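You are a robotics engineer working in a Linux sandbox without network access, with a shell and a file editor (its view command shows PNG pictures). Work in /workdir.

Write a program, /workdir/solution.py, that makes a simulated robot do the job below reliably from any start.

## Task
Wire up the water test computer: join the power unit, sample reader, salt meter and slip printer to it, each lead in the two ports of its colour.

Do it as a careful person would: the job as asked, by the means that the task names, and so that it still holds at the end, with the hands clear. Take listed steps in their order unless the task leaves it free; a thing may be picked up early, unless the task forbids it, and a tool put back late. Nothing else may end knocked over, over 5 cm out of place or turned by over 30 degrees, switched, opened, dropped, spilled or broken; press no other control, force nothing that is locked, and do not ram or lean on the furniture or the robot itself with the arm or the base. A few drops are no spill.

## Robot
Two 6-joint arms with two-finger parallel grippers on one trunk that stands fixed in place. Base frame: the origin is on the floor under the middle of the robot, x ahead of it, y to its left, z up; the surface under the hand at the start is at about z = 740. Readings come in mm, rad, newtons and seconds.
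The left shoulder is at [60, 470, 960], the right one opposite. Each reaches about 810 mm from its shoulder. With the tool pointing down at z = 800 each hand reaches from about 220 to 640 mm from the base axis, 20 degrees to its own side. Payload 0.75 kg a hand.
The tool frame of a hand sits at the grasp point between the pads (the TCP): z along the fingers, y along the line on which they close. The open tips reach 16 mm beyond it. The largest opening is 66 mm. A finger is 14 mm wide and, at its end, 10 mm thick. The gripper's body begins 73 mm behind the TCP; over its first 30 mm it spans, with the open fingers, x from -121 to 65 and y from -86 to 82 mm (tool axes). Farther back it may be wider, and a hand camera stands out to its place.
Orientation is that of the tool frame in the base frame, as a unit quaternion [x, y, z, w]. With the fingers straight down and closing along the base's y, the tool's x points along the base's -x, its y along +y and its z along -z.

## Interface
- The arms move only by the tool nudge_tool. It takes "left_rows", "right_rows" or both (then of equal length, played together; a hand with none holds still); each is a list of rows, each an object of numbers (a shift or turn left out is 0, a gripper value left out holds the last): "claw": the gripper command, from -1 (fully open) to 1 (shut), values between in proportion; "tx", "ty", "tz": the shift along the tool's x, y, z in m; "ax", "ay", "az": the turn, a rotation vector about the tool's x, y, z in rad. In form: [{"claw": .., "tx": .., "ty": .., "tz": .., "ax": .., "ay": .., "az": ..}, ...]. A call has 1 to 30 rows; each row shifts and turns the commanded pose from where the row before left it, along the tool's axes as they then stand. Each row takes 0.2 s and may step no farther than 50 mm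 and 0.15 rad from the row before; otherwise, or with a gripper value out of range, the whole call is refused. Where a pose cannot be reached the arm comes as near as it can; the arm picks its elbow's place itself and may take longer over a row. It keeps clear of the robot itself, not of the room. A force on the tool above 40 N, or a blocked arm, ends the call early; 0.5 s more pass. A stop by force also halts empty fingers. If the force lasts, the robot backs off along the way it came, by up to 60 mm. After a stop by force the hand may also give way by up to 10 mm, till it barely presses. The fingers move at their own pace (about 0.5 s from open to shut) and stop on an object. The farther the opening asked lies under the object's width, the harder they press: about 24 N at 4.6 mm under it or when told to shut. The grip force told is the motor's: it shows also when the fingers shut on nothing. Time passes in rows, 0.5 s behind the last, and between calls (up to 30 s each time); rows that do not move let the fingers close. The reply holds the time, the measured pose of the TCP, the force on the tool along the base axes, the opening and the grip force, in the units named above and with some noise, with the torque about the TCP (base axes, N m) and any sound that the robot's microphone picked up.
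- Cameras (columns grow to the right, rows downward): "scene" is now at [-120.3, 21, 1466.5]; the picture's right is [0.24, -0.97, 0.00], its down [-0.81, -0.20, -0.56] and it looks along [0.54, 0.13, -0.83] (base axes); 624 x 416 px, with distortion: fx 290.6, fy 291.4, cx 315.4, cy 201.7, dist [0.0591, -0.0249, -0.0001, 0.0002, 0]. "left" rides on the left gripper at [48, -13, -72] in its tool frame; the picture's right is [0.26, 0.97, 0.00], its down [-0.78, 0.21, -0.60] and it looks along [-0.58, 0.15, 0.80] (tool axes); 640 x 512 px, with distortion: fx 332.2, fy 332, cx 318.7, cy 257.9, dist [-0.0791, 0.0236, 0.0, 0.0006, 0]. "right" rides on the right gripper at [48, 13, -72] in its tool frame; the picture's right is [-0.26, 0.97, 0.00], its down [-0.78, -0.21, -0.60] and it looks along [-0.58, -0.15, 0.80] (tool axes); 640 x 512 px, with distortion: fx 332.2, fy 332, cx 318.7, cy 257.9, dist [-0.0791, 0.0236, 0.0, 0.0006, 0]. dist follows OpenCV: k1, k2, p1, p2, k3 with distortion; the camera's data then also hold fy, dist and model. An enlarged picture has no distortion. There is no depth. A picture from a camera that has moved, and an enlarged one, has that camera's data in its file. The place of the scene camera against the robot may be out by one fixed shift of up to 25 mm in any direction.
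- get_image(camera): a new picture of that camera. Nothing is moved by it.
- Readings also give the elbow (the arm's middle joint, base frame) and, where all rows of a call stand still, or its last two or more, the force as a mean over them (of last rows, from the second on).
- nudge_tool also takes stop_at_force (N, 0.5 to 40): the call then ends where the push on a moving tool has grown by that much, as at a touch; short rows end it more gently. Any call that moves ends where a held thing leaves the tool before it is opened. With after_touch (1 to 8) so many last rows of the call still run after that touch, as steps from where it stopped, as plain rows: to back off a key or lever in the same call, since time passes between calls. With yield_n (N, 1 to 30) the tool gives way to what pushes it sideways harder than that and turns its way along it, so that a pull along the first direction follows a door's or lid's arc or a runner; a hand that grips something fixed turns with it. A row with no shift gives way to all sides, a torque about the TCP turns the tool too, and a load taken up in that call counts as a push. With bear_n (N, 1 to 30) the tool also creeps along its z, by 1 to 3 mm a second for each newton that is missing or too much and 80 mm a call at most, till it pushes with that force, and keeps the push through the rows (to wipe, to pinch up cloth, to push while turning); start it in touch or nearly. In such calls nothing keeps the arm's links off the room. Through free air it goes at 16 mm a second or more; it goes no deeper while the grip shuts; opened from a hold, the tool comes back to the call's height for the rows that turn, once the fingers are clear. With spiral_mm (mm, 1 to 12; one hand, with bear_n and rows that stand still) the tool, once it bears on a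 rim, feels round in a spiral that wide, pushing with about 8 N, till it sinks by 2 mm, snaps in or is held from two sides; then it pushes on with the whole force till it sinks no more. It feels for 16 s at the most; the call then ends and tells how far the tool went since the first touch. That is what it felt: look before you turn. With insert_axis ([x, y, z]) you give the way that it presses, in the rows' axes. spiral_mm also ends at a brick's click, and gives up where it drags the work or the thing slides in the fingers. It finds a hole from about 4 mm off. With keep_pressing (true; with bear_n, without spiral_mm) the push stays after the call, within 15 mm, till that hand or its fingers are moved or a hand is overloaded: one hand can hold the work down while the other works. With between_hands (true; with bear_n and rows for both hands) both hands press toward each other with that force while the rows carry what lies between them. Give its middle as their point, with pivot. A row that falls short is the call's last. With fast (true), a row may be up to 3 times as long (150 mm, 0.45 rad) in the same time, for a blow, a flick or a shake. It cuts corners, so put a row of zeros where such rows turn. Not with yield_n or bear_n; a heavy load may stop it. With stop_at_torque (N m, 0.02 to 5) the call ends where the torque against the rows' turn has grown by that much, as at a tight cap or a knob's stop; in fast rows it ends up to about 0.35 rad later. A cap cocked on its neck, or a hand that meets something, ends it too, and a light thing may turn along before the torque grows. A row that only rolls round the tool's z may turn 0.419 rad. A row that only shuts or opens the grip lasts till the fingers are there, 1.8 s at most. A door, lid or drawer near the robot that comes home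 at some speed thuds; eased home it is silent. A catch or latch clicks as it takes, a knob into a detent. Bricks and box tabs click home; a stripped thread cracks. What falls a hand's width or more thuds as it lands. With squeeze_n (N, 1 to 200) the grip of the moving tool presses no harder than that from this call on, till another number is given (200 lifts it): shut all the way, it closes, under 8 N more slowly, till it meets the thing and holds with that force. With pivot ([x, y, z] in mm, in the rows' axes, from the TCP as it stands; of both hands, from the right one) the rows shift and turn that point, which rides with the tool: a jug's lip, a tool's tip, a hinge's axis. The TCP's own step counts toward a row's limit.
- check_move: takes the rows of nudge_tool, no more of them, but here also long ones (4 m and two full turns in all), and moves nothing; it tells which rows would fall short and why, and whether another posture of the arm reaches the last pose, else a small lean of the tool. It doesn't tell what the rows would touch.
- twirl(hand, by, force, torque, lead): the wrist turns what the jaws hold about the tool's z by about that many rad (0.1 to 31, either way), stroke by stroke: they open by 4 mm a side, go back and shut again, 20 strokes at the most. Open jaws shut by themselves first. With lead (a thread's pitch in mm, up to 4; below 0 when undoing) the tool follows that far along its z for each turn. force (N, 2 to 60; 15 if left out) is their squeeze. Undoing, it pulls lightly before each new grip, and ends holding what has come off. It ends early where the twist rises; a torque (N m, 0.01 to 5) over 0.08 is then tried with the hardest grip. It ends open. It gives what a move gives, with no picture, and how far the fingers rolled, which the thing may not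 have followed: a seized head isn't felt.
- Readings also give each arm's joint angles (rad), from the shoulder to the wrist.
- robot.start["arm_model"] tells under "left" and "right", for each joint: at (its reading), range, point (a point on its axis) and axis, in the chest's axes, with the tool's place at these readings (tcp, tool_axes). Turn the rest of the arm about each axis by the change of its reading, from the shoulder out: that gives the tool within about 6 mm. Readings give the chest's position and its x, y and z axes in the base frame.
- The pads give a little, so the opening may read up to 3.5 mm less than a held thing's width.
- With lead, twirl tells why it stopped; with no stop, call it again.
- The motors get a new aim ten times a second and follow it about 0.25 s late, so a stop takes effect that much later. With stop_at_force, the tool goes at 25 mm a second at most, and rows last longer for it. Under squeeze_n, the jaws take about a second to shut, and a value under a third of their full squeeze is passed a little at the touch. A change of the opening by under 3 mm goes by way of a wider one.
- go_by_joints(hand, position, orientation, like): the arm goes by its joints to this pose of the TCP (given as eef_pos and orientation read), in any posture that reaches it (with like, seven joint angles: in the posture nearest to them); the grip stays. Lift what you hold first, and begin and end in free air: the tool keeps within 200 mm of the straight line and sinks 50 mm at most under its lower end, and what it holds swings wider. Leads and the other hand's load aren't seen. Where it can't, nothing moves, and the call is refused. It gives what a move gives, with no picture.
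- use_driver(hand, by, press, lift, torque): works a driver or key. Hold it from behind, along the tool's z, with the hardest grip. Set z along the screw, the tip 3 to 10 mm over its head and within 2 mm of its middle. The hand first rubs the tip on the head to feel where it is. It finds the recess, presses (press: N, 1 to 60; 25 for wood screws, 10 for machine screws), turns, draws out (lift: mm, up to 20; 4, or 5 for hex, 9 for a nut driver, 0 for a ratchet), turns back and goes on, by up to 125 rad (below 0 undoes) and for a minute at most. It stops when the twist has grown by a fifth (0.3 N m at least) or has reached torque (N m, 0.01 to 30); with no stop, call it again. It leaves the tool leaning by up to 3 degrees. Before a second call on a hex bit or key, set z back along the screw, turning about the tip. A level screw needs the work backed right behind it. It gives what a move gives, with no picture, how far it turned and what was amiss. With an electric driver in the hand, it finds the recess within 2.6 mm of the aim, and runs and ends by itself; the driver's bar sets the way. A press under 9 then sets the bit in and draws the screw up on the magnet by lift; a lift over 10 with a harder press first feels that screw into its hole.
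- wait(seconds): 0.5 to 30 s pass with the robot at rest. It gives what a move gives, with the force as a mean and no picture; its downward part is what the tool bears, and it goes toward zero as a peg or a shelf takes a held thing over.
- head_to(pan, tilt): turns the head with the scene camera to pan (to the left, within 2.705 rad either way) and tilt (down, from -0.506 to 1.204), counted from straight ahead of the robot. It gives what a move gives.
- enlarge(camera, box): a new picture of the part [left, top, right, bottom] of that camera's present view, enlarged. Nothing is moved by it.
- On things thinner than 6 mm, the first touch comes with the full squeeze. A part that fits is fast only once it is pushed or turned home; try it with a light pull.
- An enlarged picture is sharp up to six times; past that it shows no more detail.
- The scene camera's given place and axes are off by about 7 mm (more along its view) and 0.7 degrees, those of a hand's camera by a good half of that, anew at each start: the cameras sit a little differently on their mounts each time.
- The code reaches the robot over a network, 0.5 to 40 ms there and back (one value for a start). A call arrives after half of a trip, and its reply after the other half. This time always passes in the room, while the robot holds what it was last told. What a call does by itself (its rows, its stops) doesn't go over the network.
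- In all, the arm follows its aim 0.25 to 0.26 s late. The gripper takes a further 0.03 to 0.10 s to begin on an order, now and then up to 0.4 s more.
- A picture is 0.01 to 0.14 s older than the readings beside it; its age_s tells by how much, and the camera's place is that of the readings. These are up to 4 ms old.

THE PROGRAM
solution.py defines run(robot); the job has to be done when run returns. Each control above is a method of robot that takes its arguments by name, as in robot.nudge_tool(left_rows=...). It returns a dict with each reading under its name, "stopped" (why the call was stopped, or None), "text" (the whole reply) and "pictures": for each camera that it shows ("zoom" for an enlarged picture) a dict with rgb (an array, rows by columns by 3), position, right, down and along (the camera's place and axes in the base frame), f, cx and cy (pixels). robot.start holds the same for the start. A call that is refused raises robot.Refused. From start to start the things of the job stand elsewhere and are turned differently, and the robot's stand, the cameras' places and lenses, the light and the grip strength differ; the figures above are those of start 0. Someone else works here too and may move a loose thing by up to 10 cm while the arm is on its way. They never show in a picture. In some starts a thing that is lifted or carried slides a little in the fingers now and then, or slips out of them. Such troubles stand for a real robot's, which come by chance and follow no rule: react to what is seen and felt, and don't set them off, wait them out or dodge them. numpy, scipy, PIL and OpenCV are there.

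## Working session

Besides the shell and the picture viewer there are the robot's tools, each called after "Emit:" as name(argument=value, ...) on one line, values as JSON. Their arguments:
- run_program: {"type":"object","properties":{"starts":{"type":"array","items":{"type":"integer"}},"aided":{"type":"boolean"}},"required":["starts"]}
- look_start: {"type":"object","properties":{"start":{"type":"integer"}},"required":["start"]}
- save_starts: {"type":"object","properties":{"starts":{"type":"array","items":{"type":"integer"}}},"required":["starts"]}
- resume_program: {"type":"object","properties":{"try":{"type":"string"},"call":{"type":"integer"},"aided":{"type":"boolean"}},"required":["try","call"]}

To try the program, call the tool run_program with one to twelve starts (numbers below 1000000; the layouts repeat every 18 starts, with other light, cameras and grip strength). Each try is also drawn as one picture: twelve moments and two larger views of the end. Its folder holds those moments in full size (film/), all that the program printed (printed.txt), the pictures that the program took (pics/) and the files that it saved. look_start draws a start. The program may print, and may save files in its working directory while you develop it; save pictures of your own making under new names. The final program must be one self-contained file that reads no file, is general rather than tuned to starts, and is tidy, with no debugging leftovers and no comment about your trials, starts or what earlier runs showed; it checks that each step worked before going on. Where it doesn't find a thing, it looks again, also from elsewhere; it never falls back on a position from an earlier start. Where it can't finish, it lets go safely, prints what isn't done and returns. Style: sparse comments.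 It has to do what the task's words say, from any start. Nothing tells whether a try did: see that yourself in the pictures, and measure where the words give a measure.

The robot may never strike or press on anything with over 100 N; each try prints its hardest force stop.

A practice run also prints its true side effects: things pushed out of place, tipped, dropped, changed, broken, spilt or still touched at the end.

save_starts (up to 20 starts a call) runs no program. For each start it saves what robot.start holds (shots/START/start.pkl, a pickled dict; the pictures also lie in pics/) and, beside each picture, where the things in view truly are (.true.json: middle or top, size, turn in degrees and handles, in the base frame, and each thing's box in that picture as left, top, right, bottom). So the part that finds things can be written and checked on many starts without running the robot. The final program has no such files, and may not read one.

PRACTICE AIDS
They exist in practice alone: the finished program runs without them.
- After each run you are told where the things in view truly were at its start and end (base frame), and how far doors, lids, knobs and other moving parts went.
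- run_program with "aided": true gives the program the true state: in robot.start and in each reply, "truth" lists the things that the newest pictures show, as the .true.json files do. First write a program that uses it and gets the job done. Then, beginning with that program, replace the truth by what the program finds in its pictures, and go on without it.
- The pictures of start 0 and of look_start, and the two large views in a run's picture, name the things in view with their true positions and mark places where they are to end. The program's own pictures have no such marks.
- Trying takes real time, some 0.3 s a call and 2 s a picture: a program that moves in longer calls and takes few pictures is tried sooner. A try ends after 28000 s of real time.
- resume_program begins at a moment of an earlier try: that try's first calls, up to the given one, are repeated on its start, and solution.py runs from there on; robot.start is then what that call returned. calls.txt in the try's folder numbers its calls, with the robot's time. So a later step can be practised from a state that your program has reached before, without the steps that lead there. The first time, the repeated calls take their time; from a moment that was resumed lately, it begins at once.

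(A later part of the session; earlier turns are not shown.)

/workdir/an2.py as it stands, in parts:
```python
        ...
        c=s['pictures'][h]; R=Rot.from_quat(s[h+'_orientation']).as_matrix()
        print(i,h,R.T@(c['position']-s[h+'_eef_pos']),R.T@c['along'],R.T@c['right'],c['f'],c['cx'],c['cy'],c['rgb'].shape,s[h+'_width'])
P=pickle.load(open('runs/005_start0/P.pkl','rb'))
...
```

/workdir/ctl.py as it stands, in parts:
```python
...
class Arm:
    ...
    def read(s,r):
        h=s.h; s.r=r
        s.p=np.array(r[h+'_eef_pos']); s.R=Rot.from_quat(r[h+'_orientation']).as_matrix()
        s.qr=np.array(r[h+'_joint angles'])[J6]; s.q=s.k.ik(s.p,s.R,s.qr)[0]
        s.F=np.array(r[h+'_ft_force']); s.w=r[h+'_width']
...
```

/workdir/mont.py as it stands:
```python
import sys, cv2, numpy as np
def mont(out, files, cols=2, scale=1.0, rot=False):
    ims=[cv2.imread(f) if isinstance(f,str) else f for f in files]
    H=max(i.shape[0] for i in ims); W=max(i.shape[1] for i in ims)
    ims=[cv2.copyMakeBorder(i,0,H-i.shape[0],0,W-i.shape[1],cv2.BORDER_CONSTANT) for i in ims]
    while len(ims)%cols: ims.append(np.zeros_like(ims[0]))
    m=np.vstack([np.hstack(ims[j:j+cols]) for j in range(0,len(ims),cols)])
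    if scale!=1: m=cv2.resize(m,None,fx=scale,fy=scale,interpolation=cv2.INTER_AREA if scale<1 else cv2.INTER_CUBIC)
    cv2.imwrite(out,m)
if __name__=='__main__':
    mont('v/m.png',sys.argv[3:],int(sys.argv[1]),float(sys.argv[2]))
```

View /workdir/v/m.png

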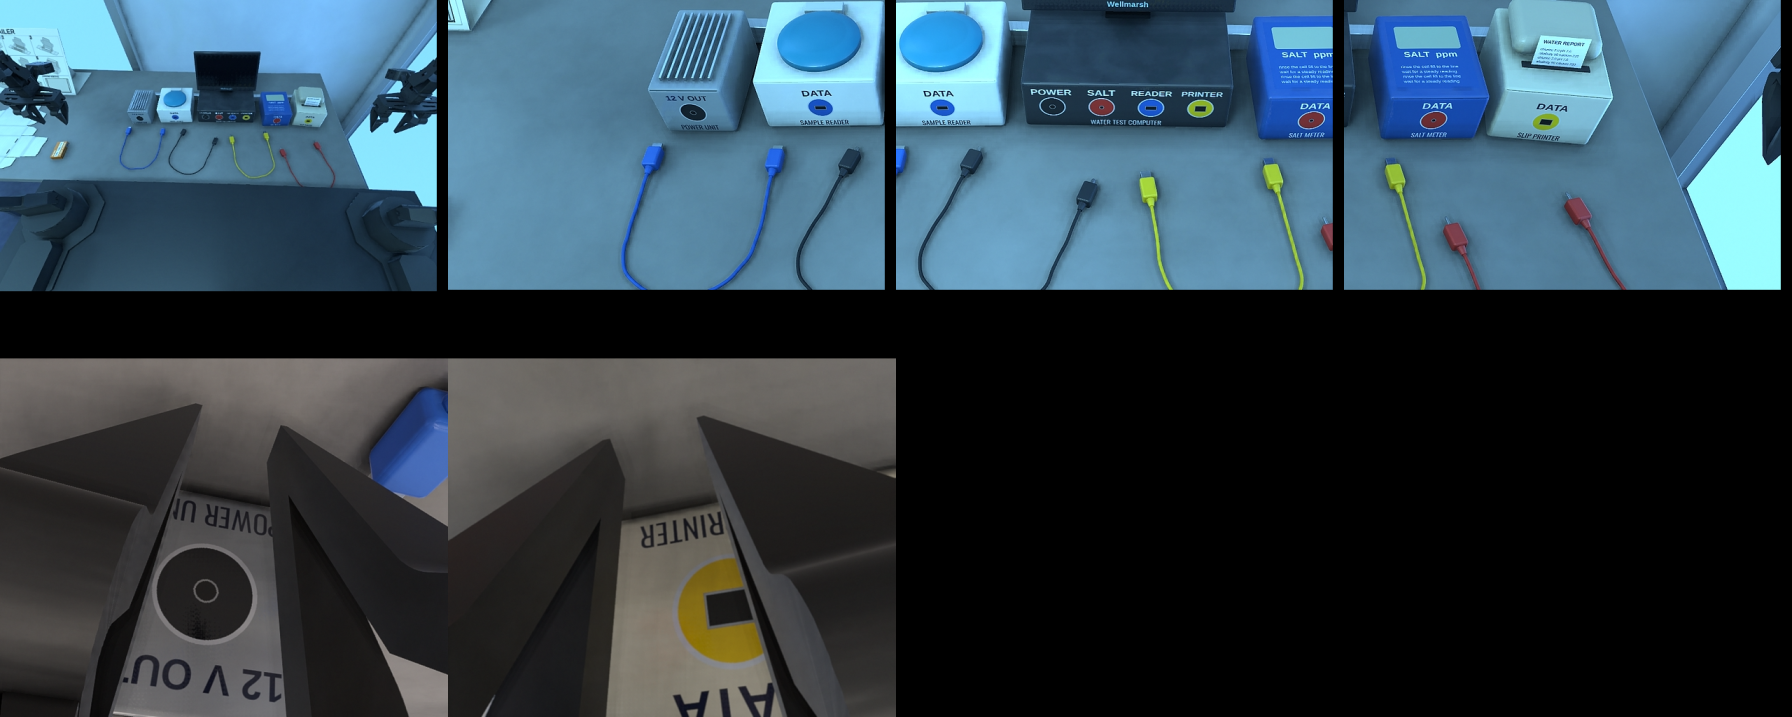

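```bash
mkdir -p /workdir/src; cd /workdir; cat > src/a_geom.py <<'EOF'
"""Wires up the water test computer: eight plugs into the ports of their colours."""
import itertools

import cv2
import numpy as np
from scipy import ndimage
from scipy.spatial.transform import Rotation

TABLE = 740.0
COLOURS = ("black", "red", "blue", "yellow")

# Plug frame: origin in the middle of the body, x toward the pin, z up.
BODY = np.array([15.0, 9.0, 7.5])
BODY_ROUND = 2.0
BOOT = ((-15.0, 4.5), (-25.0, 2.9))
PIN = {"black": (10.0, 2.3, 2.3), "red": (14.0, 1.8, 1.8), "blue": (9.0, 6.0, 2.3), "yellow": (13.0, 6.0, 4.0)}
FLAT_PINS = ("blue", "yellow")

# Port frame: origin in the middle of the hole's mouth, x into the device, z up.
DISC = 15.0
PORT_HEIGHT = 35.0
HOLE = {"black": (3.0, 3.0), "red": (2.2, 2.2), "blue": (6.5, 2.8), "yellow": (6.5, 4.5)}

# Finger corners as (x, outward from the pad, z) in the tool frame: at the tip, and 40 mm behind it.
FINGER = np.array([[4.8, 0, 16], [-4.8, 0, 16], [4.8, 1.3, 16], [-4.8, 1.3, 16],
                   [14, 0, -24], [-14, 0, -24], [14, 24, -24], [-14, 24, -24]])


class Trouble(Exception):
    """A step did not work out."""


def pose(position=(0, 0, 0), axes=None):
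    T = np.eye(4)
    T[:3, 3] = position
    if axes is not None:
        T[:3, :3] = axes
    return T


def turn(x=0.0, y=0.0, z=0.0):
    return pose(axes=Rotation.from_euler("xyz", [x, y, z], degrees=True).as_matrix())


def shift(x=0.0, y=0.0, z=0.0):
    return pose((x, y, z))


def inv(T):
    return pose(-T[:3, :3].T @ T[:3, 3], T[:3, :3].T)


def apply(T, points):
    return np.asarray(points, float) @ T[:3, :3].T + T[:3, 3]


def to_vector(T):
    return np.r_[T[:3, 3], Rotation.from_matrix(T[:3, :3]).as_rotvec()]


def from_vector(v):
    return pose(v[:3], Rotation.from_rotvec(v[3:]).as_matrix())


def heading(T):
    return np.degrees(np.arctan2(T[1, 0], T[0, 0]))


def wrap(degrees):
    return (degrees + 180) % 360 - 180


def unit(v):
    return v / np.maximum(np.linalg.norm(v, axis=-1, keepdims=True), 1e-9)


def hand_axes(yaw, tilt):
    """Fingers down, leaning forward by tilt toward the heading yaw."""
    return turn(z=yaw) @ turn(y=180 - tilt)


def ring(count):
    angles = np.arange(count) * 2 * np.pi / count
    return np.column_stack([np.cos(angles), np.sin(angles)])


def corners(half):
    return np.array(list(itertools.product((-1, 1), repeat=3))) * np.asarray(half, float)
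EOF
cat > src/b_vision.py <<'EOF'


class View:
    """An enlarged (undistorted) picture, white-balanced, with the camera's pose."""

    def __init__(self, picture, camera=None):
        self.f = picture["f"]
        self.centre = np.array([picture["cx"], picture["cy"]])
        self.given = pose(picture["position"], Rotation.from_matrix(
            np.column_stack([picture["right"], picture["down"], picture["along"]])).as_matrix())
        self.camera = self.given if camera is None else camera
        rgb = cv2.GaussianBlur(picture["rgb"].astype(np.float32), (0, 0), 1.0)
        sample = rgb[::4, ::4].reshape(-1, 3) + 1
        sample = sample[sample.mean(1) > np.percentile(sample.mean(1), 30)]
        chroma = np.log(sample[:, ::2] / sample[:, 1:2])
        cast = np.median(chroma, 0)
        for width in (0.3, 0.15, 0.1):
            near = np.linalg.norm(chroma - cast, axis=1) < width
            cast = np.median(chroma[near], 0) if near.any() else cast
        self.rgb = rgb / np.exp([cast[0], 0, cast[1]]).astype(np.float32)
        self.grey = self.rgb.mean(2)
        self.size = np.array(self.grey.shape[::-1])
        self.hidden = np.zeros(self.grey.shape, np.uint8)

    def project(self, points):
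        c = apply(inv(self.camera), points)
        return c[..., :2] / np.maximum(c[..., 2:], 1) * self.f + self.centre

    def scale(self, points):
        """Pixels per mm at these points."""
        return self.f / np.maximum(apply(inv(self.camera), points)[..., 2], 1)

    def ray(self, pixels):
        flat = (np.asarray(pixels, float) - self.centre) / self.f
        return np.concatenate([flat, np.ones_like(flat[..., :1])], -1) @ self.camera[:3, :3].T

    def at_height(self, pixels, z):
        ray, eye = self.ray(pixels), self.camera[:3, 3]
        return eye + ray * (z - eye[2]) / np.minimum(ray[..., 2:], -1e-3)

    def shows(self, pixels):
        inside = np.all((pixels > 3) & (pixels < self.size - 4), -1)
        return inside & (sample_at(self.hidden, pixels) == 0)

    def hide_fingers(self, tool, width):
        for side in (-1, 1):
            pixels = self.project(apply(tool, finger(side, width)))
            cv2.fillConvexPoly(self.hidden, cv2.convexHull(pixels.astype(np.int32)), 255)
        margin = int(1.0 * self.scale(tool[:3, 3])) | 1
        self.hidden = cv2.dilate(self.hidden, np.ones((margin, margin), np.uint8))

    def tint(self, colour):
        """An image that is high on that colour and falls off at its edge."""
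        r, g, b = np.moveaxis(self.rgb, -1, 0)
        if colour == "black":
            return -self.grey
        return {"red": r - np.maximum(g, b), "blue": b - np.maximum(r, g) / 2 - r / 2,
                "yellow": np.minimum(r, g) - b}[colour]

    def likeness(self, colour):
        """From 0 to 1, how much each pixel looks like a lead of that colour."""
        if colour != "black":
            return np.clip((self.tint(colour) / (self.rgb.max(2) + 15) - 0.12) / 0.2, 0, 1)
        small = cv2.resize(self.grey, None, fx=0.125, fy=0.125, interpolation=cv2.INTER_AREA)
        span = int(np.clip(self.scale(self.at_height(self.size / 2, TABLE)) * 6, 5, 41)) | 1
        ground = cv2.morphologyEx(small, cv2.MORPH_CLOSE, np.ones((span, span), np.uint8))
        ground = cv2.resize(ground, tuple(self.size), interpolation=cv2.INTER_LINEAR)
        dull = np.clip((0.35 - np.ptp(self.rgb, axis=2) / (self.rgb.max(2) + 15)) / 0.1, 0, 1)
        return np.clip((0.8 - self.grey / (ground + 1)) / 0.2, 0, 1) * dull


def sample_at(image, pixels):
    pixels = np.asarray(pixels)
    return ndimage.map_coordinates(image, [pixels[..., 1], pixels[..., 0]], order=1, mode="nearest")


def finger(side, width):
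    return (FINGER + [0, width / 2, 0]) * [1, side, 1]


def find_edges(image, pixels, normals, reach):
    """Offset along each normal to where the image falls most steeply, and by how much it falls."""
    steps = np.arange(-np.ceil(reach) - 2, np.ceil(reach) + 2.1, 0.5)
    profile = sample_at(image, pixels[:, None] + steps[None, :, None] * normals[:, None])
    fall, steps = profile[:, :-6] - profile[:, 6:], steps[3:-3]
    best = np.argmax((fall * np.exp(-0.5 * (steps / (1.2 * reach)) ** 2))[:, 1:-1], 1) + 1
    rows = np.arange(len(best))
    for _ in range(3):
        climb = (fall[rows, best + 1] > fall[rows, best]).astype(int) - (fall[rows, best - 1] > fall[rows, best])
        best = np.clip(best + climb, 1, len(steps) - 2)
    a, b, c = (fall[rows, best + k] for k in (-1, 0, 1))
    peak = (b >= a) & (b >= c)
    return steps[best] + np.clip(0.25 * (c - a) / np.maximum(2 * b - a - c, 1e-6), -0.5, 0.5), b * peak


class Fit:
    """A pose moved till a model's outlines lie on the picture's edges.

    parts holds (view, image, outline); outline(view, pose) gives model points and their outward
    image normals. prior is the expected pose, spread its doubt in mm and degrees along its own axes.
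    """

    def __init__(self, start, parts, spread, reaches=(3, 2, 1.2, 0.8, 0.5, 0.5), prior=None):
        prior = start if prior is None else prior
        pull = 1 / np.r_[spread[:3], np.radians(spread[3:])]
        self.pose, self.count, self.support, self.doubt = start, 0, 0.0, np.array(spread, float)
        for reach in reaches:
            slopes, gaps, weights = (np.concatenate(x) for x in zip(*(self.measure(*p, reach) for p in parts)))
            if len(gaps) < 8:
                self.count, self.support = 0, 0.0
                return
            off, step = to_vector(inv(prior) @ self.pose), np.zeros(6)
            for tolerance in reach * np.array([0.6, 0.4, 0.3, 0.2, 0.2]):
                w = weights / (1 + ((gaps - slopes @ step) / tolerance) ** 2) ** 2 / (0.1 + 0.3 * reach) ** 2
                system = slopes.T @ (slopes * w[:, None]) + np.diag(pull ** 2)
                step = np.linalg.solve(system, slopes.T @ (w * gaps) - pull ** 2 * off)
            self.pose = self.pose @ from_vector(step)
        self.count = len(gaps)
        self.support = float(np.mean((weights > 0.25) * np.exp(-0.5 * ((gaps - slopes @ step) / 0.25) ** 2)))
        self.doubt = np.sqrt(np.diag(np.linalg.inv(system))) * np.repeat([1, np.degrees(1)], 3)

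    def measure(self, view, image, outline, reach):
        points, normals = outline(view, self.pose)
        seen = view.shows(view.project(apply(self.pose, points)))
        points, normals = points[seen], normals[seen]
        if len(points) < 3:
            return np.zeros((0, 6)), np.zeros(0), np.zeros(0)
        pixels = view.project(apply(self.pose, points))
        scale = view.scale(apply(self.pose, points).mean(0))
        offsets, strengths = find_edges(image, pixels, normals, max(reach * scale, 1.5))
        moved = [view.project(apply(self.pose @ from_vector(1e-4 * e), points)) - pixels for e in np.eye(6)]
        slopes = np.column_stack([np.sum(m * normals, 1) for m in moved]) / 1e-4
        weights = np.clip(strengths / max(0.5 * np.percentile(strengths, 70), 6), 0, 1) ** 2
        weights *= view.shows(pixels + offsets[:, None] * normals)
        return slopes / scale, offsets / scale, weights


def along_edges(view, T, edges, inside, spacing=1.0):
    """Points along straight model edges, with image normals that point away from the point inside."""
    points, normals = [], []
    for a, b in edges:
        count = max(1, int(round(np.linalg.norm(b - a) / spacing)))
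        pa, pb, pc = view.project(apply(T, [a, b, inside]))
        normal = unit((pb - pa)[::-1] * [1, -1])
        points.append(a + (b - a) * (np.arange(count)[:, None] + 0.5) / count)
        normals.append(np.tile(normal * np.sign(normal @ (pa - pc)), (count, 1)))
    return np.vstack(points), np.vstack(normals)


def finger_outline(width):
    def outline(view, T):
        found = []
        for side in (-1, 1):
            c = finger(side, width)
            edges = [(c[0], c[2]), (c[1], c[1] + 0.5 * (c[5] - c[1])), (c[2], c[2] + 0.4 * (c[6] - c[2]))]
            if side * inv(T)[1] @ view.camera[:, 3] < width / 2 - 3:
                edges.append((c[0], c[1]))
            found.append(along_edges(view, T, edges, c[[0, 1, 2, 5, 6]].mean(0)))
        return tuple(np.vstack(x) for x in zip(*found))
    return outline


def plug_solids(view, T, colour):
    """Point clouds whose hulls are the body, the boot, the lead's first stretch and the pin."""
    eye = unit(apply(inv(T), view.camera[:3, 3]))
    across = unit(np.cross(eye, [0.8, 0.6, 0]))
    ball = ring(12) @ np.array([across, np.cross(eye, across)]) * BODY_ROUND
    body = (corners(BODY - BODY_ROUND)[:, None] + ball).reshape(-1, 3)
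    boot, lead = (np.vstack([np.column_stack([np.full(12, x), ring(12) * r]) for x, r in ends])
                  for ends in (BOOT, ((BOOT[1][0], 3.5), (-45, 4.0))))
    length, wide, high = PIN[colour]
    return body, boot, lead, corners((length / 2, wide, high)) + [BODY[0] + length / 2, 0, 0]


def hull(pixels):
    return cv2.convexHull(pixels.astype(np.float32), returnPoints=False).ravel()


def plug_outline(colour):
    def outline(view, T):
        solids = plug_solids(view, T, colour)
        pixels = [view.project(apply(T, s)) for s in solids]
        orders = [hull(p) for p in pixels]
        margin = 0.6 * view.scale(T[:3, 3])
        from_front = apply(inv(T), view.camera[:3, 3])[0] > BODY[0]
        found = []
        for k in (0, 1):
            loop = solids[k][orders[k]]
            edges = [(a, b) for a, b in zip(loop, np.roll(loop, 1, 0)) if np.linalg.norm(a - b) > 0.5]
            points, normals = along_edges(view, T, edges, loop.mean(0))
            keep = np.ones(len(points), bool)
            for other in (1 - k, 2, 3)[:2 + from_front]:
                shape = pixels[other][orders[other]].astype(np.float32)
                keep &= [cv2.pointPolygonTest(shape, tuple(p), True) < -margin
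                         for p in view.project(apply(T, points))]
            found.append((points[keep], normals[keep]))
        return tuple(np.vstack(x) for x in zip(*found))
    return outline


def oval_outline(wide, high, count):
    def outline(view, T):
        points = np.column_stack([np.zeros(count), ring(count) * [wide, high]])
        pixels = view.project(apply(T, points))
        normals = unit((np.roll(pixels, 1, 0) - np.roll(pixels, -1, 0))[:, ::-1] * [1, -1])
        return points, normals * np.sign(np.sum(normals * (pixels - pixels.mean(0)), 1))[:, None]
    return outline


def hole_outline(colour):
    wide, high = HOLE[colour]
    if colour not in FLAT_PINS:
        return oval_outline(wide, high, 24)
    edges = [(np.array([0, -wide + 0.7, s * high]), np.array([0, wide - 0.7, s * high])) for s in (-1, 1)]
    edges += [(np.array([0, s * wide, -high + 0.7]), np.array([0, s * wide, high - 0.7])) for s in (-1, 1)]
    return lambda view, T: along_edges(view, T, edges, np.zeros(3), 0.5)


def slide(T, parts, offsets):
    """Of the pose shifted by each of these offsets, the one whose outlines meet the most edge."""
    score = np.zeros(len(offsets))
    for view, image, outline in parts:
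        points, normals = outline(view, T)
        blur = max(0.4 * view.scale(T[:3, 3]), 1)
        soft = cv2.GaussianBlur(image, (0, 0), blur)
        slopes = [cv2.Sobel(soft, cv2.CV_32F, *d, scale=blur / 8) for d in ((1, 0), (0, 1))]
        pixels = view.project(apply(T, points)[None] + offsets[:, None])
        seen = view.shows(pixels)
        gx, gy = (sample_at(s, pixels) for s in slopes)
        fall = -(gx * normals[:, 0] + gy * normals[:, 1])
        score += np.sum(seen * np.maximum(fall, 0) ** 3 / (gx ** 2 + gy ** 2 + 1) / (np.abs(fall) + 4), 1)
    return pose(offsets[np.argmax(score)]) @ T


def grid(*spans):
    """All offsets within (reach, step) along each axis."""
    axes = [np.arange(-int(reach / step), int(reach / step) + 1) * step for reach, step in spans]
    return np.stack(np.meshgrid(*axes), -1).reshape(-1, len(spans)).astype(float)


def fit_mount(shots):
    """The hand camera's true place in the tool frame, from (view, opening) pictures of the fingers."""
    parts = [(view, -view.grey, finger_outline(width)) for view, width in shots]
    start = slide(np.eye(4), parts, grid((14, 1.4), (14, 1.4), (14, 1.4)))
    fit = Fit(start, parts, (10, 10, 10, 0.5, 0.5, 0.5), (2, 1.5, 1, 0.6, 0.5, 0.5), np.eye(4))
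    return inv(fit.pose) @ shots[0][0].camera, fit.support
EOF
cat > lib.py <<'EOF'
import glob, pickle
for f in sorted(glob.glob('/workdir/src/[a-c]_*.py')): exec(open(f).read())
from mont import mont
np.set_printoptions(suppress=True, linewidth=200, precision=2)
def draw(view,T,outlines,img=None,col=(0,255,0),gamma=0.75):
    if img is None: img=(255*(np.clip(view.rgb[...,::-1],0,255)/255)**gamma).astype(np.uint8).copy()
    for o in outlines:
        P,n=o(view,T); px=view.project(apply(T,P))
        for p,s in zip(px,view.shows(px)): cv2.circle(img,tuple(np.clip(p*4,-1e5,1e5).astype(int)),5,col if s else (255,0,255),-1,shift=2)
    return img
EOF
cat > t1.py <<'EOF'
from lib import *
import lib, time
from scipy.optimize import least_squares
S=[]
for d in sorted(glob.glob('runs/007*')):
    P=pickle.load(open(d+'/P.pkl','rb'))
    for h in ('left','right'):
        sh=[]
        for e in P:
            if e['tag']=='finger' and e['h']==h:
                v=View(e['pic']); v.camera=inv(pose(e['p'],e['R']))@v.given
                if sh: v.camera=sh[0][0].camera
                sh.append((v,e['w']))
        S.append(sh)
def setF(x):
    a,t,b1,ox,oy,d=x
    lib.FINGER[:]=[[a,d,16],[-a,d,16],[a,t,16],[-a,t,16],[b1,d,-24],[-b1,d,-24],[ox,oy,-24],[-ox,oy,-24]]
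x=np.array([4.8,1.3,14,14,24,0.])
for it in range(4):
    setF(x); obs=[];ims=[];X0=[]
    for sh in S:
        t=time.time(); M,sup=fit_mount(sh); T=sh[0][0].camera@inv(M); X0.append(to_vector(T))
        if it==3: print(to_vector(T)*[1,1,1,57,57,57],sup,time.time()-t)
        o=[]
        for v,w in sh:
            P,n=finger_outline(w)(v,T); px=v.project(apply(T,P)); off,st=find_edges(-v.grey,px,n,8 if it<2 else 3); ok=v.shows(px)&(st>6)
            o.append((v,w,(px+off[:,None]*n)[ok]))
        obs.append(o); ims.append(draw(sh[-1][0],T,[finger_outline(sh[-1][1])]))
    def res(z):
        setF(z[:6]); out=[]
        for k,o in enumerate(obs):
            T=from_vector(z[6+6*k:12+6*k]); out.append(z[9+6*k:12+6*k]/0.007)
            for v,w,px in o:
                D=[]
                for s in (-1,1):
                    c=v.project(apply(T,finger(s,w)))
                    for i,j in ((0,2),(1,5),(2,6),(0,1)):
                        u=c[j]-c[i]; tt=np.clip((px-c[i])@u/(u@u),0,1); D.append(np.linalg.norm(px-c[i]-tt[:,None]*u,axis=1))
                out.append(np.min(D,0))
        return np.concatenate(out)
    r=least_squares(res,np.r_[x,np.ravel(X0)],loss='cauchy',x_scale='jac',max_nfev=25); x=r.x[:6]; print(x,np.median(np.abs(r.fun)))
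mont('v/m.png',ims,3,0.8)
EOF
time python3 t1.py
```

```text
[ 5.16  1.55 10.86 14.54 15.72  0.5 ] 0.3284967965498017
[ 5.15  1.54 10.83 14.86 14.91  0.47] 0.33566633678194235
[ 5.13  1.52 10.87 14.75 15.15  0.41] 0.28839001410528253
[ 0.34 -6.75  2.48 -0.1  -0.22 -0.16] 0.8709147981660874 2.0007095336914062
[ 6.1   0.47 -4.36  0.39  0.21 -0.03] 0.6735227983532106 1.8326523303985596
[ 1.75  2.23  5.65 -0.37  0.11 -0.08] 0.7989580453415166 1.8840935230255127
[ 4.53 -1.26 -5.2   0.66 -0.03  0.4 ] 0.8168332629837741 1.6755051612854004
[ 2.02 -3.38  6.13 -0.31  0.08 -0.33] 0.8640230601936412 2.0313339233398438
[4.57 1.56 7.92 0.08 0.56 0.39] 0.5530564853381688 1.4197425842285156
[ 5.13  1.52 10.89 14.69 15.28  0.4 ] 0.28836628830396227
real	1m10.448s
user	1m9.218s
sys	0m3.148s
```

View /workdir/v/m.png

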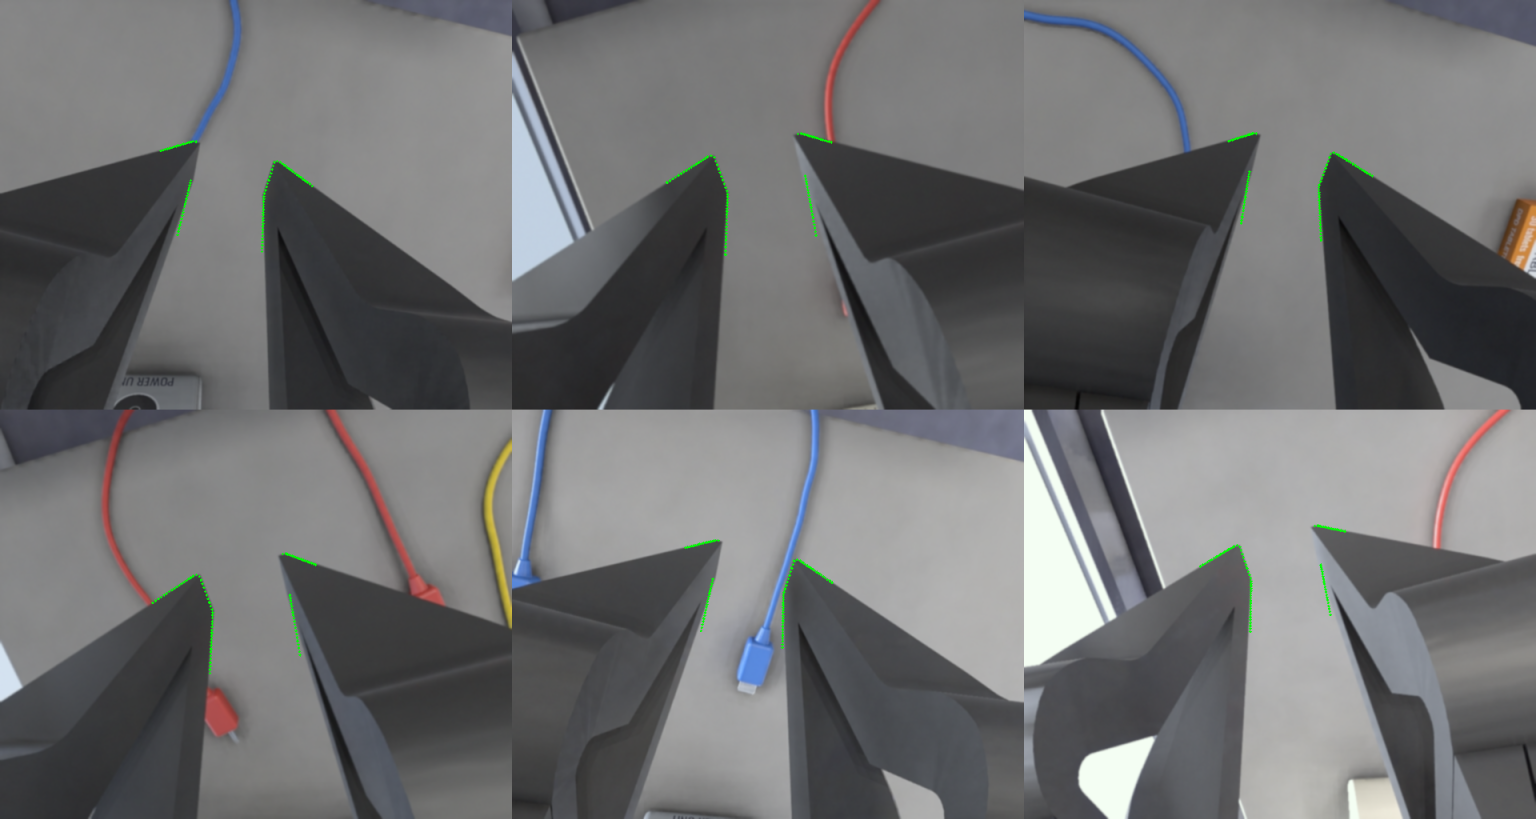

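```bash
cd /workdir; cat > t1.py <<'EOF'
from lib import *
import lib, time
from scipy.optimize import least_squares
S=[]
for d in sorted(glob.glob('runs/007*')):
    P=pickle.load(open(d+'/P.pkl','rb'))
    for h in ('left','right'):
        sh=[]
        for e in P:
            if e['tag']=='finger' and e['h']==h:
                v=View(e['pic']); v.camera=inv(pose(e['p'],e['R']))@v.given
                if sh: v.camera=sh[0][0].camera
                sh.append((v,e['w']))
        S.append(sh)
FF={}
def setF(x):
    for s,(a,t,b1,by,ox,oy,d,dx,dz) in ((-1,x[:9]),(1,x[9:])):
        FF[s]=np.array([[a,d,16],[-a,d,16],[a,t,16],[-a,t,16],[b1,by,-24],[-b1,by,-24],[ox,oy,-24],[-ox,oy,-24]])+np.array([dx,0,dz])*s
finger=lib.finger=lambda s,w:(FF[s]+[0,w/2,0])*[1,s,1]
x=np.array([5.1,1.5,10.9,0.4,14.7,15.2,0.4,0,0]*2)
for it in range(3):
    setF(x); obs=[];ims=[];X0=[]
    for sh in S:
        t=time.time(); M,sup=fit_mount(sh); T=sh[0][0].camera@inv(M); X0.append(to_vector(T))
        if it==2: print(to_vector(T)*[1,1,1,57,57,57],sup,time.time()-t)
        o=[]
        for v,w in sh:
            for s in (-1,1):
                c=finger(s,w)
                for i,j,fr in ((0,2,1),(1,5,.6),(2,6,.6),(0,1,1)):
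                    if (i,j)==(0,1) and not s*inv(T)[1]@v.camera[:,3]<w/2-3: continue
                    P,n=along_edges(v,T,[(c[i],c[i]+fr*(c[j]-c[i]))],c[[0,1,2,5,6]].mean(0))
                    px=v.project(apply(T,P)); off,st=find_edges(-v.grey,px,n,7 if it<2 else 3); ok=v.shows(px)&(st>6)
                    o.append((v,w,s,i,j,(px+off[:,None]*n)[ok]))
        obs.append(o)
    def res(z):
        setF(z[:18]); out=[(z[:18]-x)/3,(z[7:9]-z[16:18])*10]
        for k,o in enumerate(obs):
            T=from_vector(z[18+6*k:24+6*k]); out.append(z[21+6*k:24+6*k]/0.007)
            for v,w,s,i,j,px in o:
                c=v.project(apply(T,finger(s,w)[[i,j]])); u=unit(c[1]-c[0]); out.append((px-c[0])@[u[1],-u[0]])
        return np.concatenate(out)
    r=least_squares(res,np.r_[x,np.ravel(X0)],loss='cauchy',x_scale='jac',max_nfev=15); x=r.x[:18]; print(x.reshape(2,9),np.median(np.abs(r.fun)))
EOF
time python3 t1.py
```

```text
[[ 4.94  1.72 18.6   3.5  12.98 19.22 -0.12 -0.01  0.04]
 [ 5.    1.53 18.78  3.84 13.06 19.15 -0.08  0.    0.1 ]] 0.19980716475451268
[[ 4.97  1.63 18.98  3.64 12.78 19.48 -0.11 -0.03  0.11]
 [ 5.01  1.48 19.33  4.01 12.92 19.36 -0.08 -0.03  0.11]] 0.2102122212056821
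[ 1.07 -6.66  0.96  0.21 -0.17 -0.03] 0.9808438513234539 2.1203665733337402
[ 6.92  0.39 -6.    0.26  0.03 -0.02] 0.7305774491075802 1.9130558967590332
[ 2.69  2.3   3.64 -0.13 -0.05  0.02] 0.9233093071169196 2.3032162189483643
[ 5.27 -1.39 -6.66 -0.07 -0.1   0.21] 0.9344635315619819 2.2250001430511475
[ 2.76 -3.28  4.61 -0.05  0.04 -0.21] 0.9881786343917237 2.2836124897003174
[ 5.24  1.39  6.67 -0.1   0.25  0.33] 0.5846836487271496 1.8785545825958252
[[ 4.97  1.59 19.02  3.63 12.74 19.59 -0.14 -0.    0.07]
 [ 5.    1.48 19.1   3.92 12.88 19.44 -0.06 -0.    0.07]] 0.20038423273405226
real	1m2.387s
user	1m1.803s
sys	0m2.025s
```

```bash
cd /workdir; python3 - <<'EOF'
s=open('src/a_geom.py').read()
a=s.index('FINGER = '); b=s.index('class Trouble')
s=s[:a]+'''FINGER = np.array([[5, 0, 16], [-5, 0, 16], [5, 1.5, 16], [-5, 1.5, 16],
                   [12.8, 3.7, -24], [-19, 3.7, -24], [12.8, 19.5, -24], [-12.8, 19.5, -24]])


'''+s[b:]
open('src/a_geom.py','w').write(s)
s=open('src/b_vision.py').read()
s=s.replace('''            pixels = self.project(apply(tool, finger(side, width)))
''','''            c = finger(side, width)
            pixels = self.project(apply(tool, np.vstack([c[:4], c[:4] + 1.5 * (c[4:] - c[:4])])))
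''')
s=s.replace("0.5 * (c[5] - c[1])","0.6 * (c[5] - c[1])").replace("0.4 * (c[6] - c[2])","0.6 * (c[6] - c[2])")
s+='''

def plug_template(view, T, colour, zoom):
    """Weights round the plug's middle: positive on its body and boot, negative just outside."""
    size = int(44 * view.scale(T[:3, 3]) * zoom)
    middle = view.project(T[:3, 3])
    masks = np.zeros((4, 2 * size + 1, 2 * size + 1), np.uint8)
    for mask, solid in zip(masks, plug_solids(view, T, colour)):
        pixels = (view.project(apply(T, solid)) - middle) * zoom + size
        cv2.fillConvexPoly(mask, cv2.convexHull(np.round(pixels * 8).astype(np.int32)), 1, shift=3)
    body, boot, lead, pin = masks > 0
    gap = cv2.distanceTransform((~(body | boot)).astype(np.uint8), cv2.DIST_L2, 3) * 44 / size
    rim = (gap > 1) & (gap < 6) & ~lead & ~(pin & (colour == "black"))
    tail = boot & ~body
    return (0.75 * body / body.sum() + 0.25 * tail / max(tail.sum(), 1) - 0.9 * rim / rim.sum()).astype(np.float32)


def search_plugs(view, colour, height=TABLE + BODY[2], near=None, radius=120):
    """Lying plugs of this colour as (score, pose), the best first."""
    like = view.likeness(colour) * (view.hidden == 0)
    spot = view.at_height(view.size / 2, height) if near is None else near
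    zoom = min(1.0, 1.2 / view.scale(spot))
    small = cv2.resize(like, None, fx=zoom, fy=zoom, interpolation=cv2.INTER_AREA)
    unknown = cv2.resize((view.hidden > 0).astype(np.float32), small.shape[::-1], interpolation=cv2.INTER_AREA)
    mass = cv2.GaussianBlur(small, (0, 0), 5 * view.scale(spot) * zoom)
    peaks = np.argwhere((mass == ndimage.maximum_filter(mass, 13)) & (mass > 0.5))[:, ::-1]
    places = view.at_height((peaks + 0.5) / zoom - 0.5, height)
    if near is not None:
        close = np.linalg.norm(places - near, axis=1) < radius
        peaks, places = peaks[close], places[close]
    pad = int(60 * view.scale(spot) * zoom * 2.5)
    padded = cv2.copyMakeBorder(small + 0.4 * unknown, pad, pad, pad, pad, cv2.BORDER_CONSTANT, value=0.4)
    found = []
    for (u, v), place in zip(peaks, places):
        if not (150 < place[0] < 640) or view.scale(place) > 2.4 * view.scale(spot):
            continue
        best = (-1, None)
        for yaws in (range(0, 360, 15), None):
            for yaw in yaws or heading(best[1]) + np.array([-9, -6, -3, 3, 6, 9]):
                template = plug_template(view, pose(place) @ turn(z=yaw), colour, zoom)
                half, play = len(template) // 2, 12
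                patch = padded[v + pad - half - play:v + pad + half + play + 1,
                               u + pad - half - play:u + pad + half + play + 1]
                _, score, _, at = cv2.minMaxLoc(cv2.matchTemplate(patch, template, cv2.TM_CCORR))
                if score > best[0]:
                    middle = view.at_height((np.add(at, (u - play, v - play)) + 0.5) / zoom - 0.5, height)
                    best = score, pose(middle) @ turn(z=yaw)
            if best[0] < 0.3:
                break
        found.append(best)
    return distinct([f for f in found if f[0] > 0.4], 17)


def distinct(found, gap):
    kept = []
    for item in sorted(found, key=lambda f: -f[0]):
        if all(np.linalg.norm(item[1][:3, 3] - other[1][:3, 3]) > gap for other in kept):
            kept.append(item)
    return kept


def fit_plug(view, colour, guess, spread=(6, 6, 6, 4, 4, 10)):
    parts = [(view, view.tint(colour), plug_outline(colour))]
    return Fit(guess, parts, spread, (4, 3, 2, 1.2, 0.8, 0.5, 0.5))


def port_parts(view, colour):
    pale = -view.rgb.min(2)
    hole = pale if colour in ("black", "blue", "red") else -view.grey
    return [(view, pale, oval_outline(DISC, DISC, 90)), (view, hole, hole_outline(colour))]


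def fit_port(view, colour, guess, reach, spread=(15, 15, 15, 5, 5, 6)):
    parts = port_parts(view, colour)
    sight = unit(guess[:3, 3] - view.camera[:3, 3])
    across = unit(np.cross(sight, [0, 0, 1]))
    offsets = grid((reach, 2.5), (reach, 1.0), (reach, 1.0)) @ [sight, across, np.cross(sight, across)]
    start = slide(guess, [(view, parts[0][1], oval_outline(DISC, DISC, 36))], offsets)
    rough = Fit(start, parts[:1], spread, (1.5, 1, 0.7), guess)
    return Fit(rough.pose, parts, spread, (0.8, 0.6, 0.5, 0.5), guess)
'''
open('src/b_vision.py','w').write(s)
EOF
cat > t2.py <<'EOF'
from lib import *
import lib, time
ims=[]; D=[]
for d in sorted(glob.glob('runs/007*')):
    P=pickle.load(open(d+'/P.pkl','rb'))
    for h in ('left','right'):
        sh=[]
        for e in P:
            if e['tag']=='finger' and e['h']==h:
                v=View(e['pic']); v.camera=sh[0][0].camera if sh else inv(pose(e['p'],e['R']))@v.given
                sh.append((v,e['w']))
        M,sup=fit_mount(sh)
        for e in P:
            if e['tag'] in('plug','port') and e['h']==h:
                H=pose(e['p'],e['R']); v=View(e['pic'],H@M); v.hide_fingers(H,e['w']); t=time.time()
                if e['tag']=='plug':
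                    col=e['t']['name'][:-5]; c=np.array(e['t']['centre'])
                    f=search_plugs(v,col,near=c)
                    if not f: print('none'); continue
                    fit=fit_plug(v,col,f[0][1]); o=[plug_outline(col)]; tr=pose(c)@turn(z=e['t']['yaw']+90)
                    print(col,[round(x[0],2) for x in f],end=' ')
                else:
                    col=e['col']; tr=pose(e['c'])@turn(z=e['t']['yaw']+90)
                    fit=fit_port(v,col,tr,15); o=[p[2] for p in port_parts(v,col)]; print('port',col,end=' ')
                print(h,to_vector(inv(tr)@fit.pose)*[1,1,1,57,57,57],fit.count,round(fit.support,2),fit.doubt,round(time.time()-t,1))
                D.append((e['tag'],col,e['pic'],v.camera,H,e['w'],fit.pose))
                im=draw(v,fit.pose,o); im[cv2.Canny(v.hidden,50,100)>0]=(255,255,0); ims.append(im)
pickle.dump(D,open('D.pkl','wb'))
mont('v/m.png',ims[:6]+ims[-10:],4,0.75)
EOF
time python3 t2.py
```

```text
blue [0.86] left [ 6.06 -1.31 -0.02 -2.29  3.17  3.17] 110 0.87 [0.29 0.08 0.27 0.74 1.03 0.28] 0.2
blue [0.8] left [   4.      9.55   -1.36   -2.88   -0.45 -175.12] 92 0.92 [0.49 0.1  0.53 0.75 1.36 0.31] 0.2
black [0.84] left [12.67  7.66 -2.5   0.88 -0.72  2.6 ] 110 0.84 [0.38 0.11 0.41 0.96 1.32 0.33] 0.3
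black [0.77, 0.48, 0.43] left [11.67  7.34 -4.08  1.18 -0.99  3.21] 110 0.86 [0.33 0.1  0.38 0.92 1.26 0.29] 0.7
yellow [0.87] left [ 7.84  7.97 -0.98  0.06  2.22  3.86] 111 0.87 [0.5  0.08 0.55 0.74 1.29 0.29] 0.2
port black left [ 3.01  8.37  3.3  -0.    1.48  2.82] 102 0.93 [0.52 0.05 0.2  5.   0.84 0.79] 0.3
port blue left [ 3.74 11.12  3.53  0.01  0.84  3.18] 132 0.98 [0.61 0.05 0.24 0.81 0.91 0.9 ] 0.3
yellow [0.87] right [ 0.24  6.18  0.34  1.63  1.57 -1.43] 113 0.83 [0.28 0.08 0.26 0.84 1.18 0.27] 0.2
red [0.87] right [-2.25  4.84  0.48  2.09  1.98 -1.59] 113 0.84 [0.27 0.08 0.26 0.84 1.23 0.28] 0.3
red [0.88] right [-0.82  4.08  1.9   1.36  1.82 -2.01] 114 0.82 [0.28 0.08 0.27 0.85 1.19 0.27] 0.2
port yellow right [ 2.57 -0.15  8.71  1.87 -1.27 -2.04] 148 0.99 [0.48 0.06 0.18 0.71 0.82 0.8 ] 0.3
blue [0.85] left [ 4.64  4.   -2.23 -1.08  1.48  1.01] 112 0.86 [0.42 0.15 0.47 0.82 1.14 0.39] 0.4
blue [0.86] left [ 6.03  5.39 -1.33 -0.61  1.46  1.19] 112 0.85 [0.45 0.13 0.52 0.8  1.24 0.36] 0.2
black [0.88, 0.57, 0.5] left [ 6.91  6.35 -3.79  6.09  0.58  0.76] 113 0.72 [0.58 0.1  0.81 0.91 2.01 0.34] 0.4
black [0.91] left [ 6.65  5.77 -2.79  4.95  0.86  0.71] 113 0.75 [0.59 0.11 0.77 0.92 1.91 0.37] 0.5
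port black left [ 3.44  5.47  4.13 -0.    0.91  0.85] 114 0.94 [0.41 0.07 0.16 5.   0.67 0.68] 0.4
yellow [0.88] right [0.87 8.92 1.87 1.03 0.74 0.38] 113 0.86 [0.23 0.07 0.25 0.74 1.03 0.28] 0.3
yellow [0.92] right [2.22 7.8  1.89 0.64 0.24 0.46] 113 0.85 [0.28 0.08 0.26 0.76 1.3  0.28] 0.3
red [0.9] right [1.87 9.45 1.87 0.93 1.59 0.56] 113 0.86 [0.25 0.08 0.26 0.79 1.13 0.28] 0.3
red [0.92] right [ 4.55  1.78  1.48  0.28 -1.03  0.23] 114 0.84 [0.43 0.11 0.5  0.76 1.22 0.33] 0.3
port yellow right [ 1.57  5.96  8.97  0.9  -2.07  0.39] 104 0.99 [1.03 0.19 0.41 0.87 1.24 1.12] 0.3
blue [0.93] left [ 4.39  2.57  1.81 -0.38  0.52  2.52] 114 0.86 [0.42 0.08 0.52 0.69 1.36 0.3 ] 0.2
blue [0.91] left [  3.56 -10.18   2.58  -2.05   1.85   1.68] 111 0.87 [0.27 0.07 0.28 0.77 1.22 0.29] 0.2
black [0.78] left [ 0.34 -8.35 -1.38 -2.34 -1.72  1.67] 115 0.83 [0.27 0.08 0.37 0.96 1.59 0.26] 0.2
yellow [0.9] left [  1.59 -11.01   3.    -1.72   1.5    2.19] 111 0.88 [0.25 0.07 0.28 0.78 1.02 0.28] 0.2
port black left [ 3.2   0.15 10.31 -0.   -1.86  1.73] 114 0.93 [0.39 0.04 0.17 5.   0.65 0.65] 0.4
port blue left [ 2.44 -4.76  9.86 -1.42 -2.46  2.09] 124 0.98 [0.59 0.06 0.25 0.81 0.82 0.89] 0.4
black [0.56, 0.41] right [ 0.2  -2.33  1.88  1.03  0.18 -0.8 ] 114 0.64 [0.46 0.13 0.63 0.93 2.29 0.53] 0.7
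yellow [0.82] right [ 8.   -5.34 -6.01 -1.73  1.1  -2.09] 113 0.7 [0.92 0.13 1.07 1.23 2.39 0.36] 0.3
red [0.87] right [ 2.9  -4.37 -0.83  1.18  3.53 -2.48] 112 0.87 [0.45 0.09 0.54 0.74 1.32 0.32] 0.3
red [0.86] right [ 3.44 -5.6  -0.72  1.43  3.2  -2.87] 114 0.85 [0.41 0.11 0.51 0.69 1.23 0.32] 0.3
port yellow right [ 3.92 -7.24  3.81  0.11  1.13 -2.62] 166 0.99 [0.39 0.05 0.18 0.74 0.6  0.64] 0.5
real	0m27.611s
user	0m25.723s
sys	0m1.936s
```

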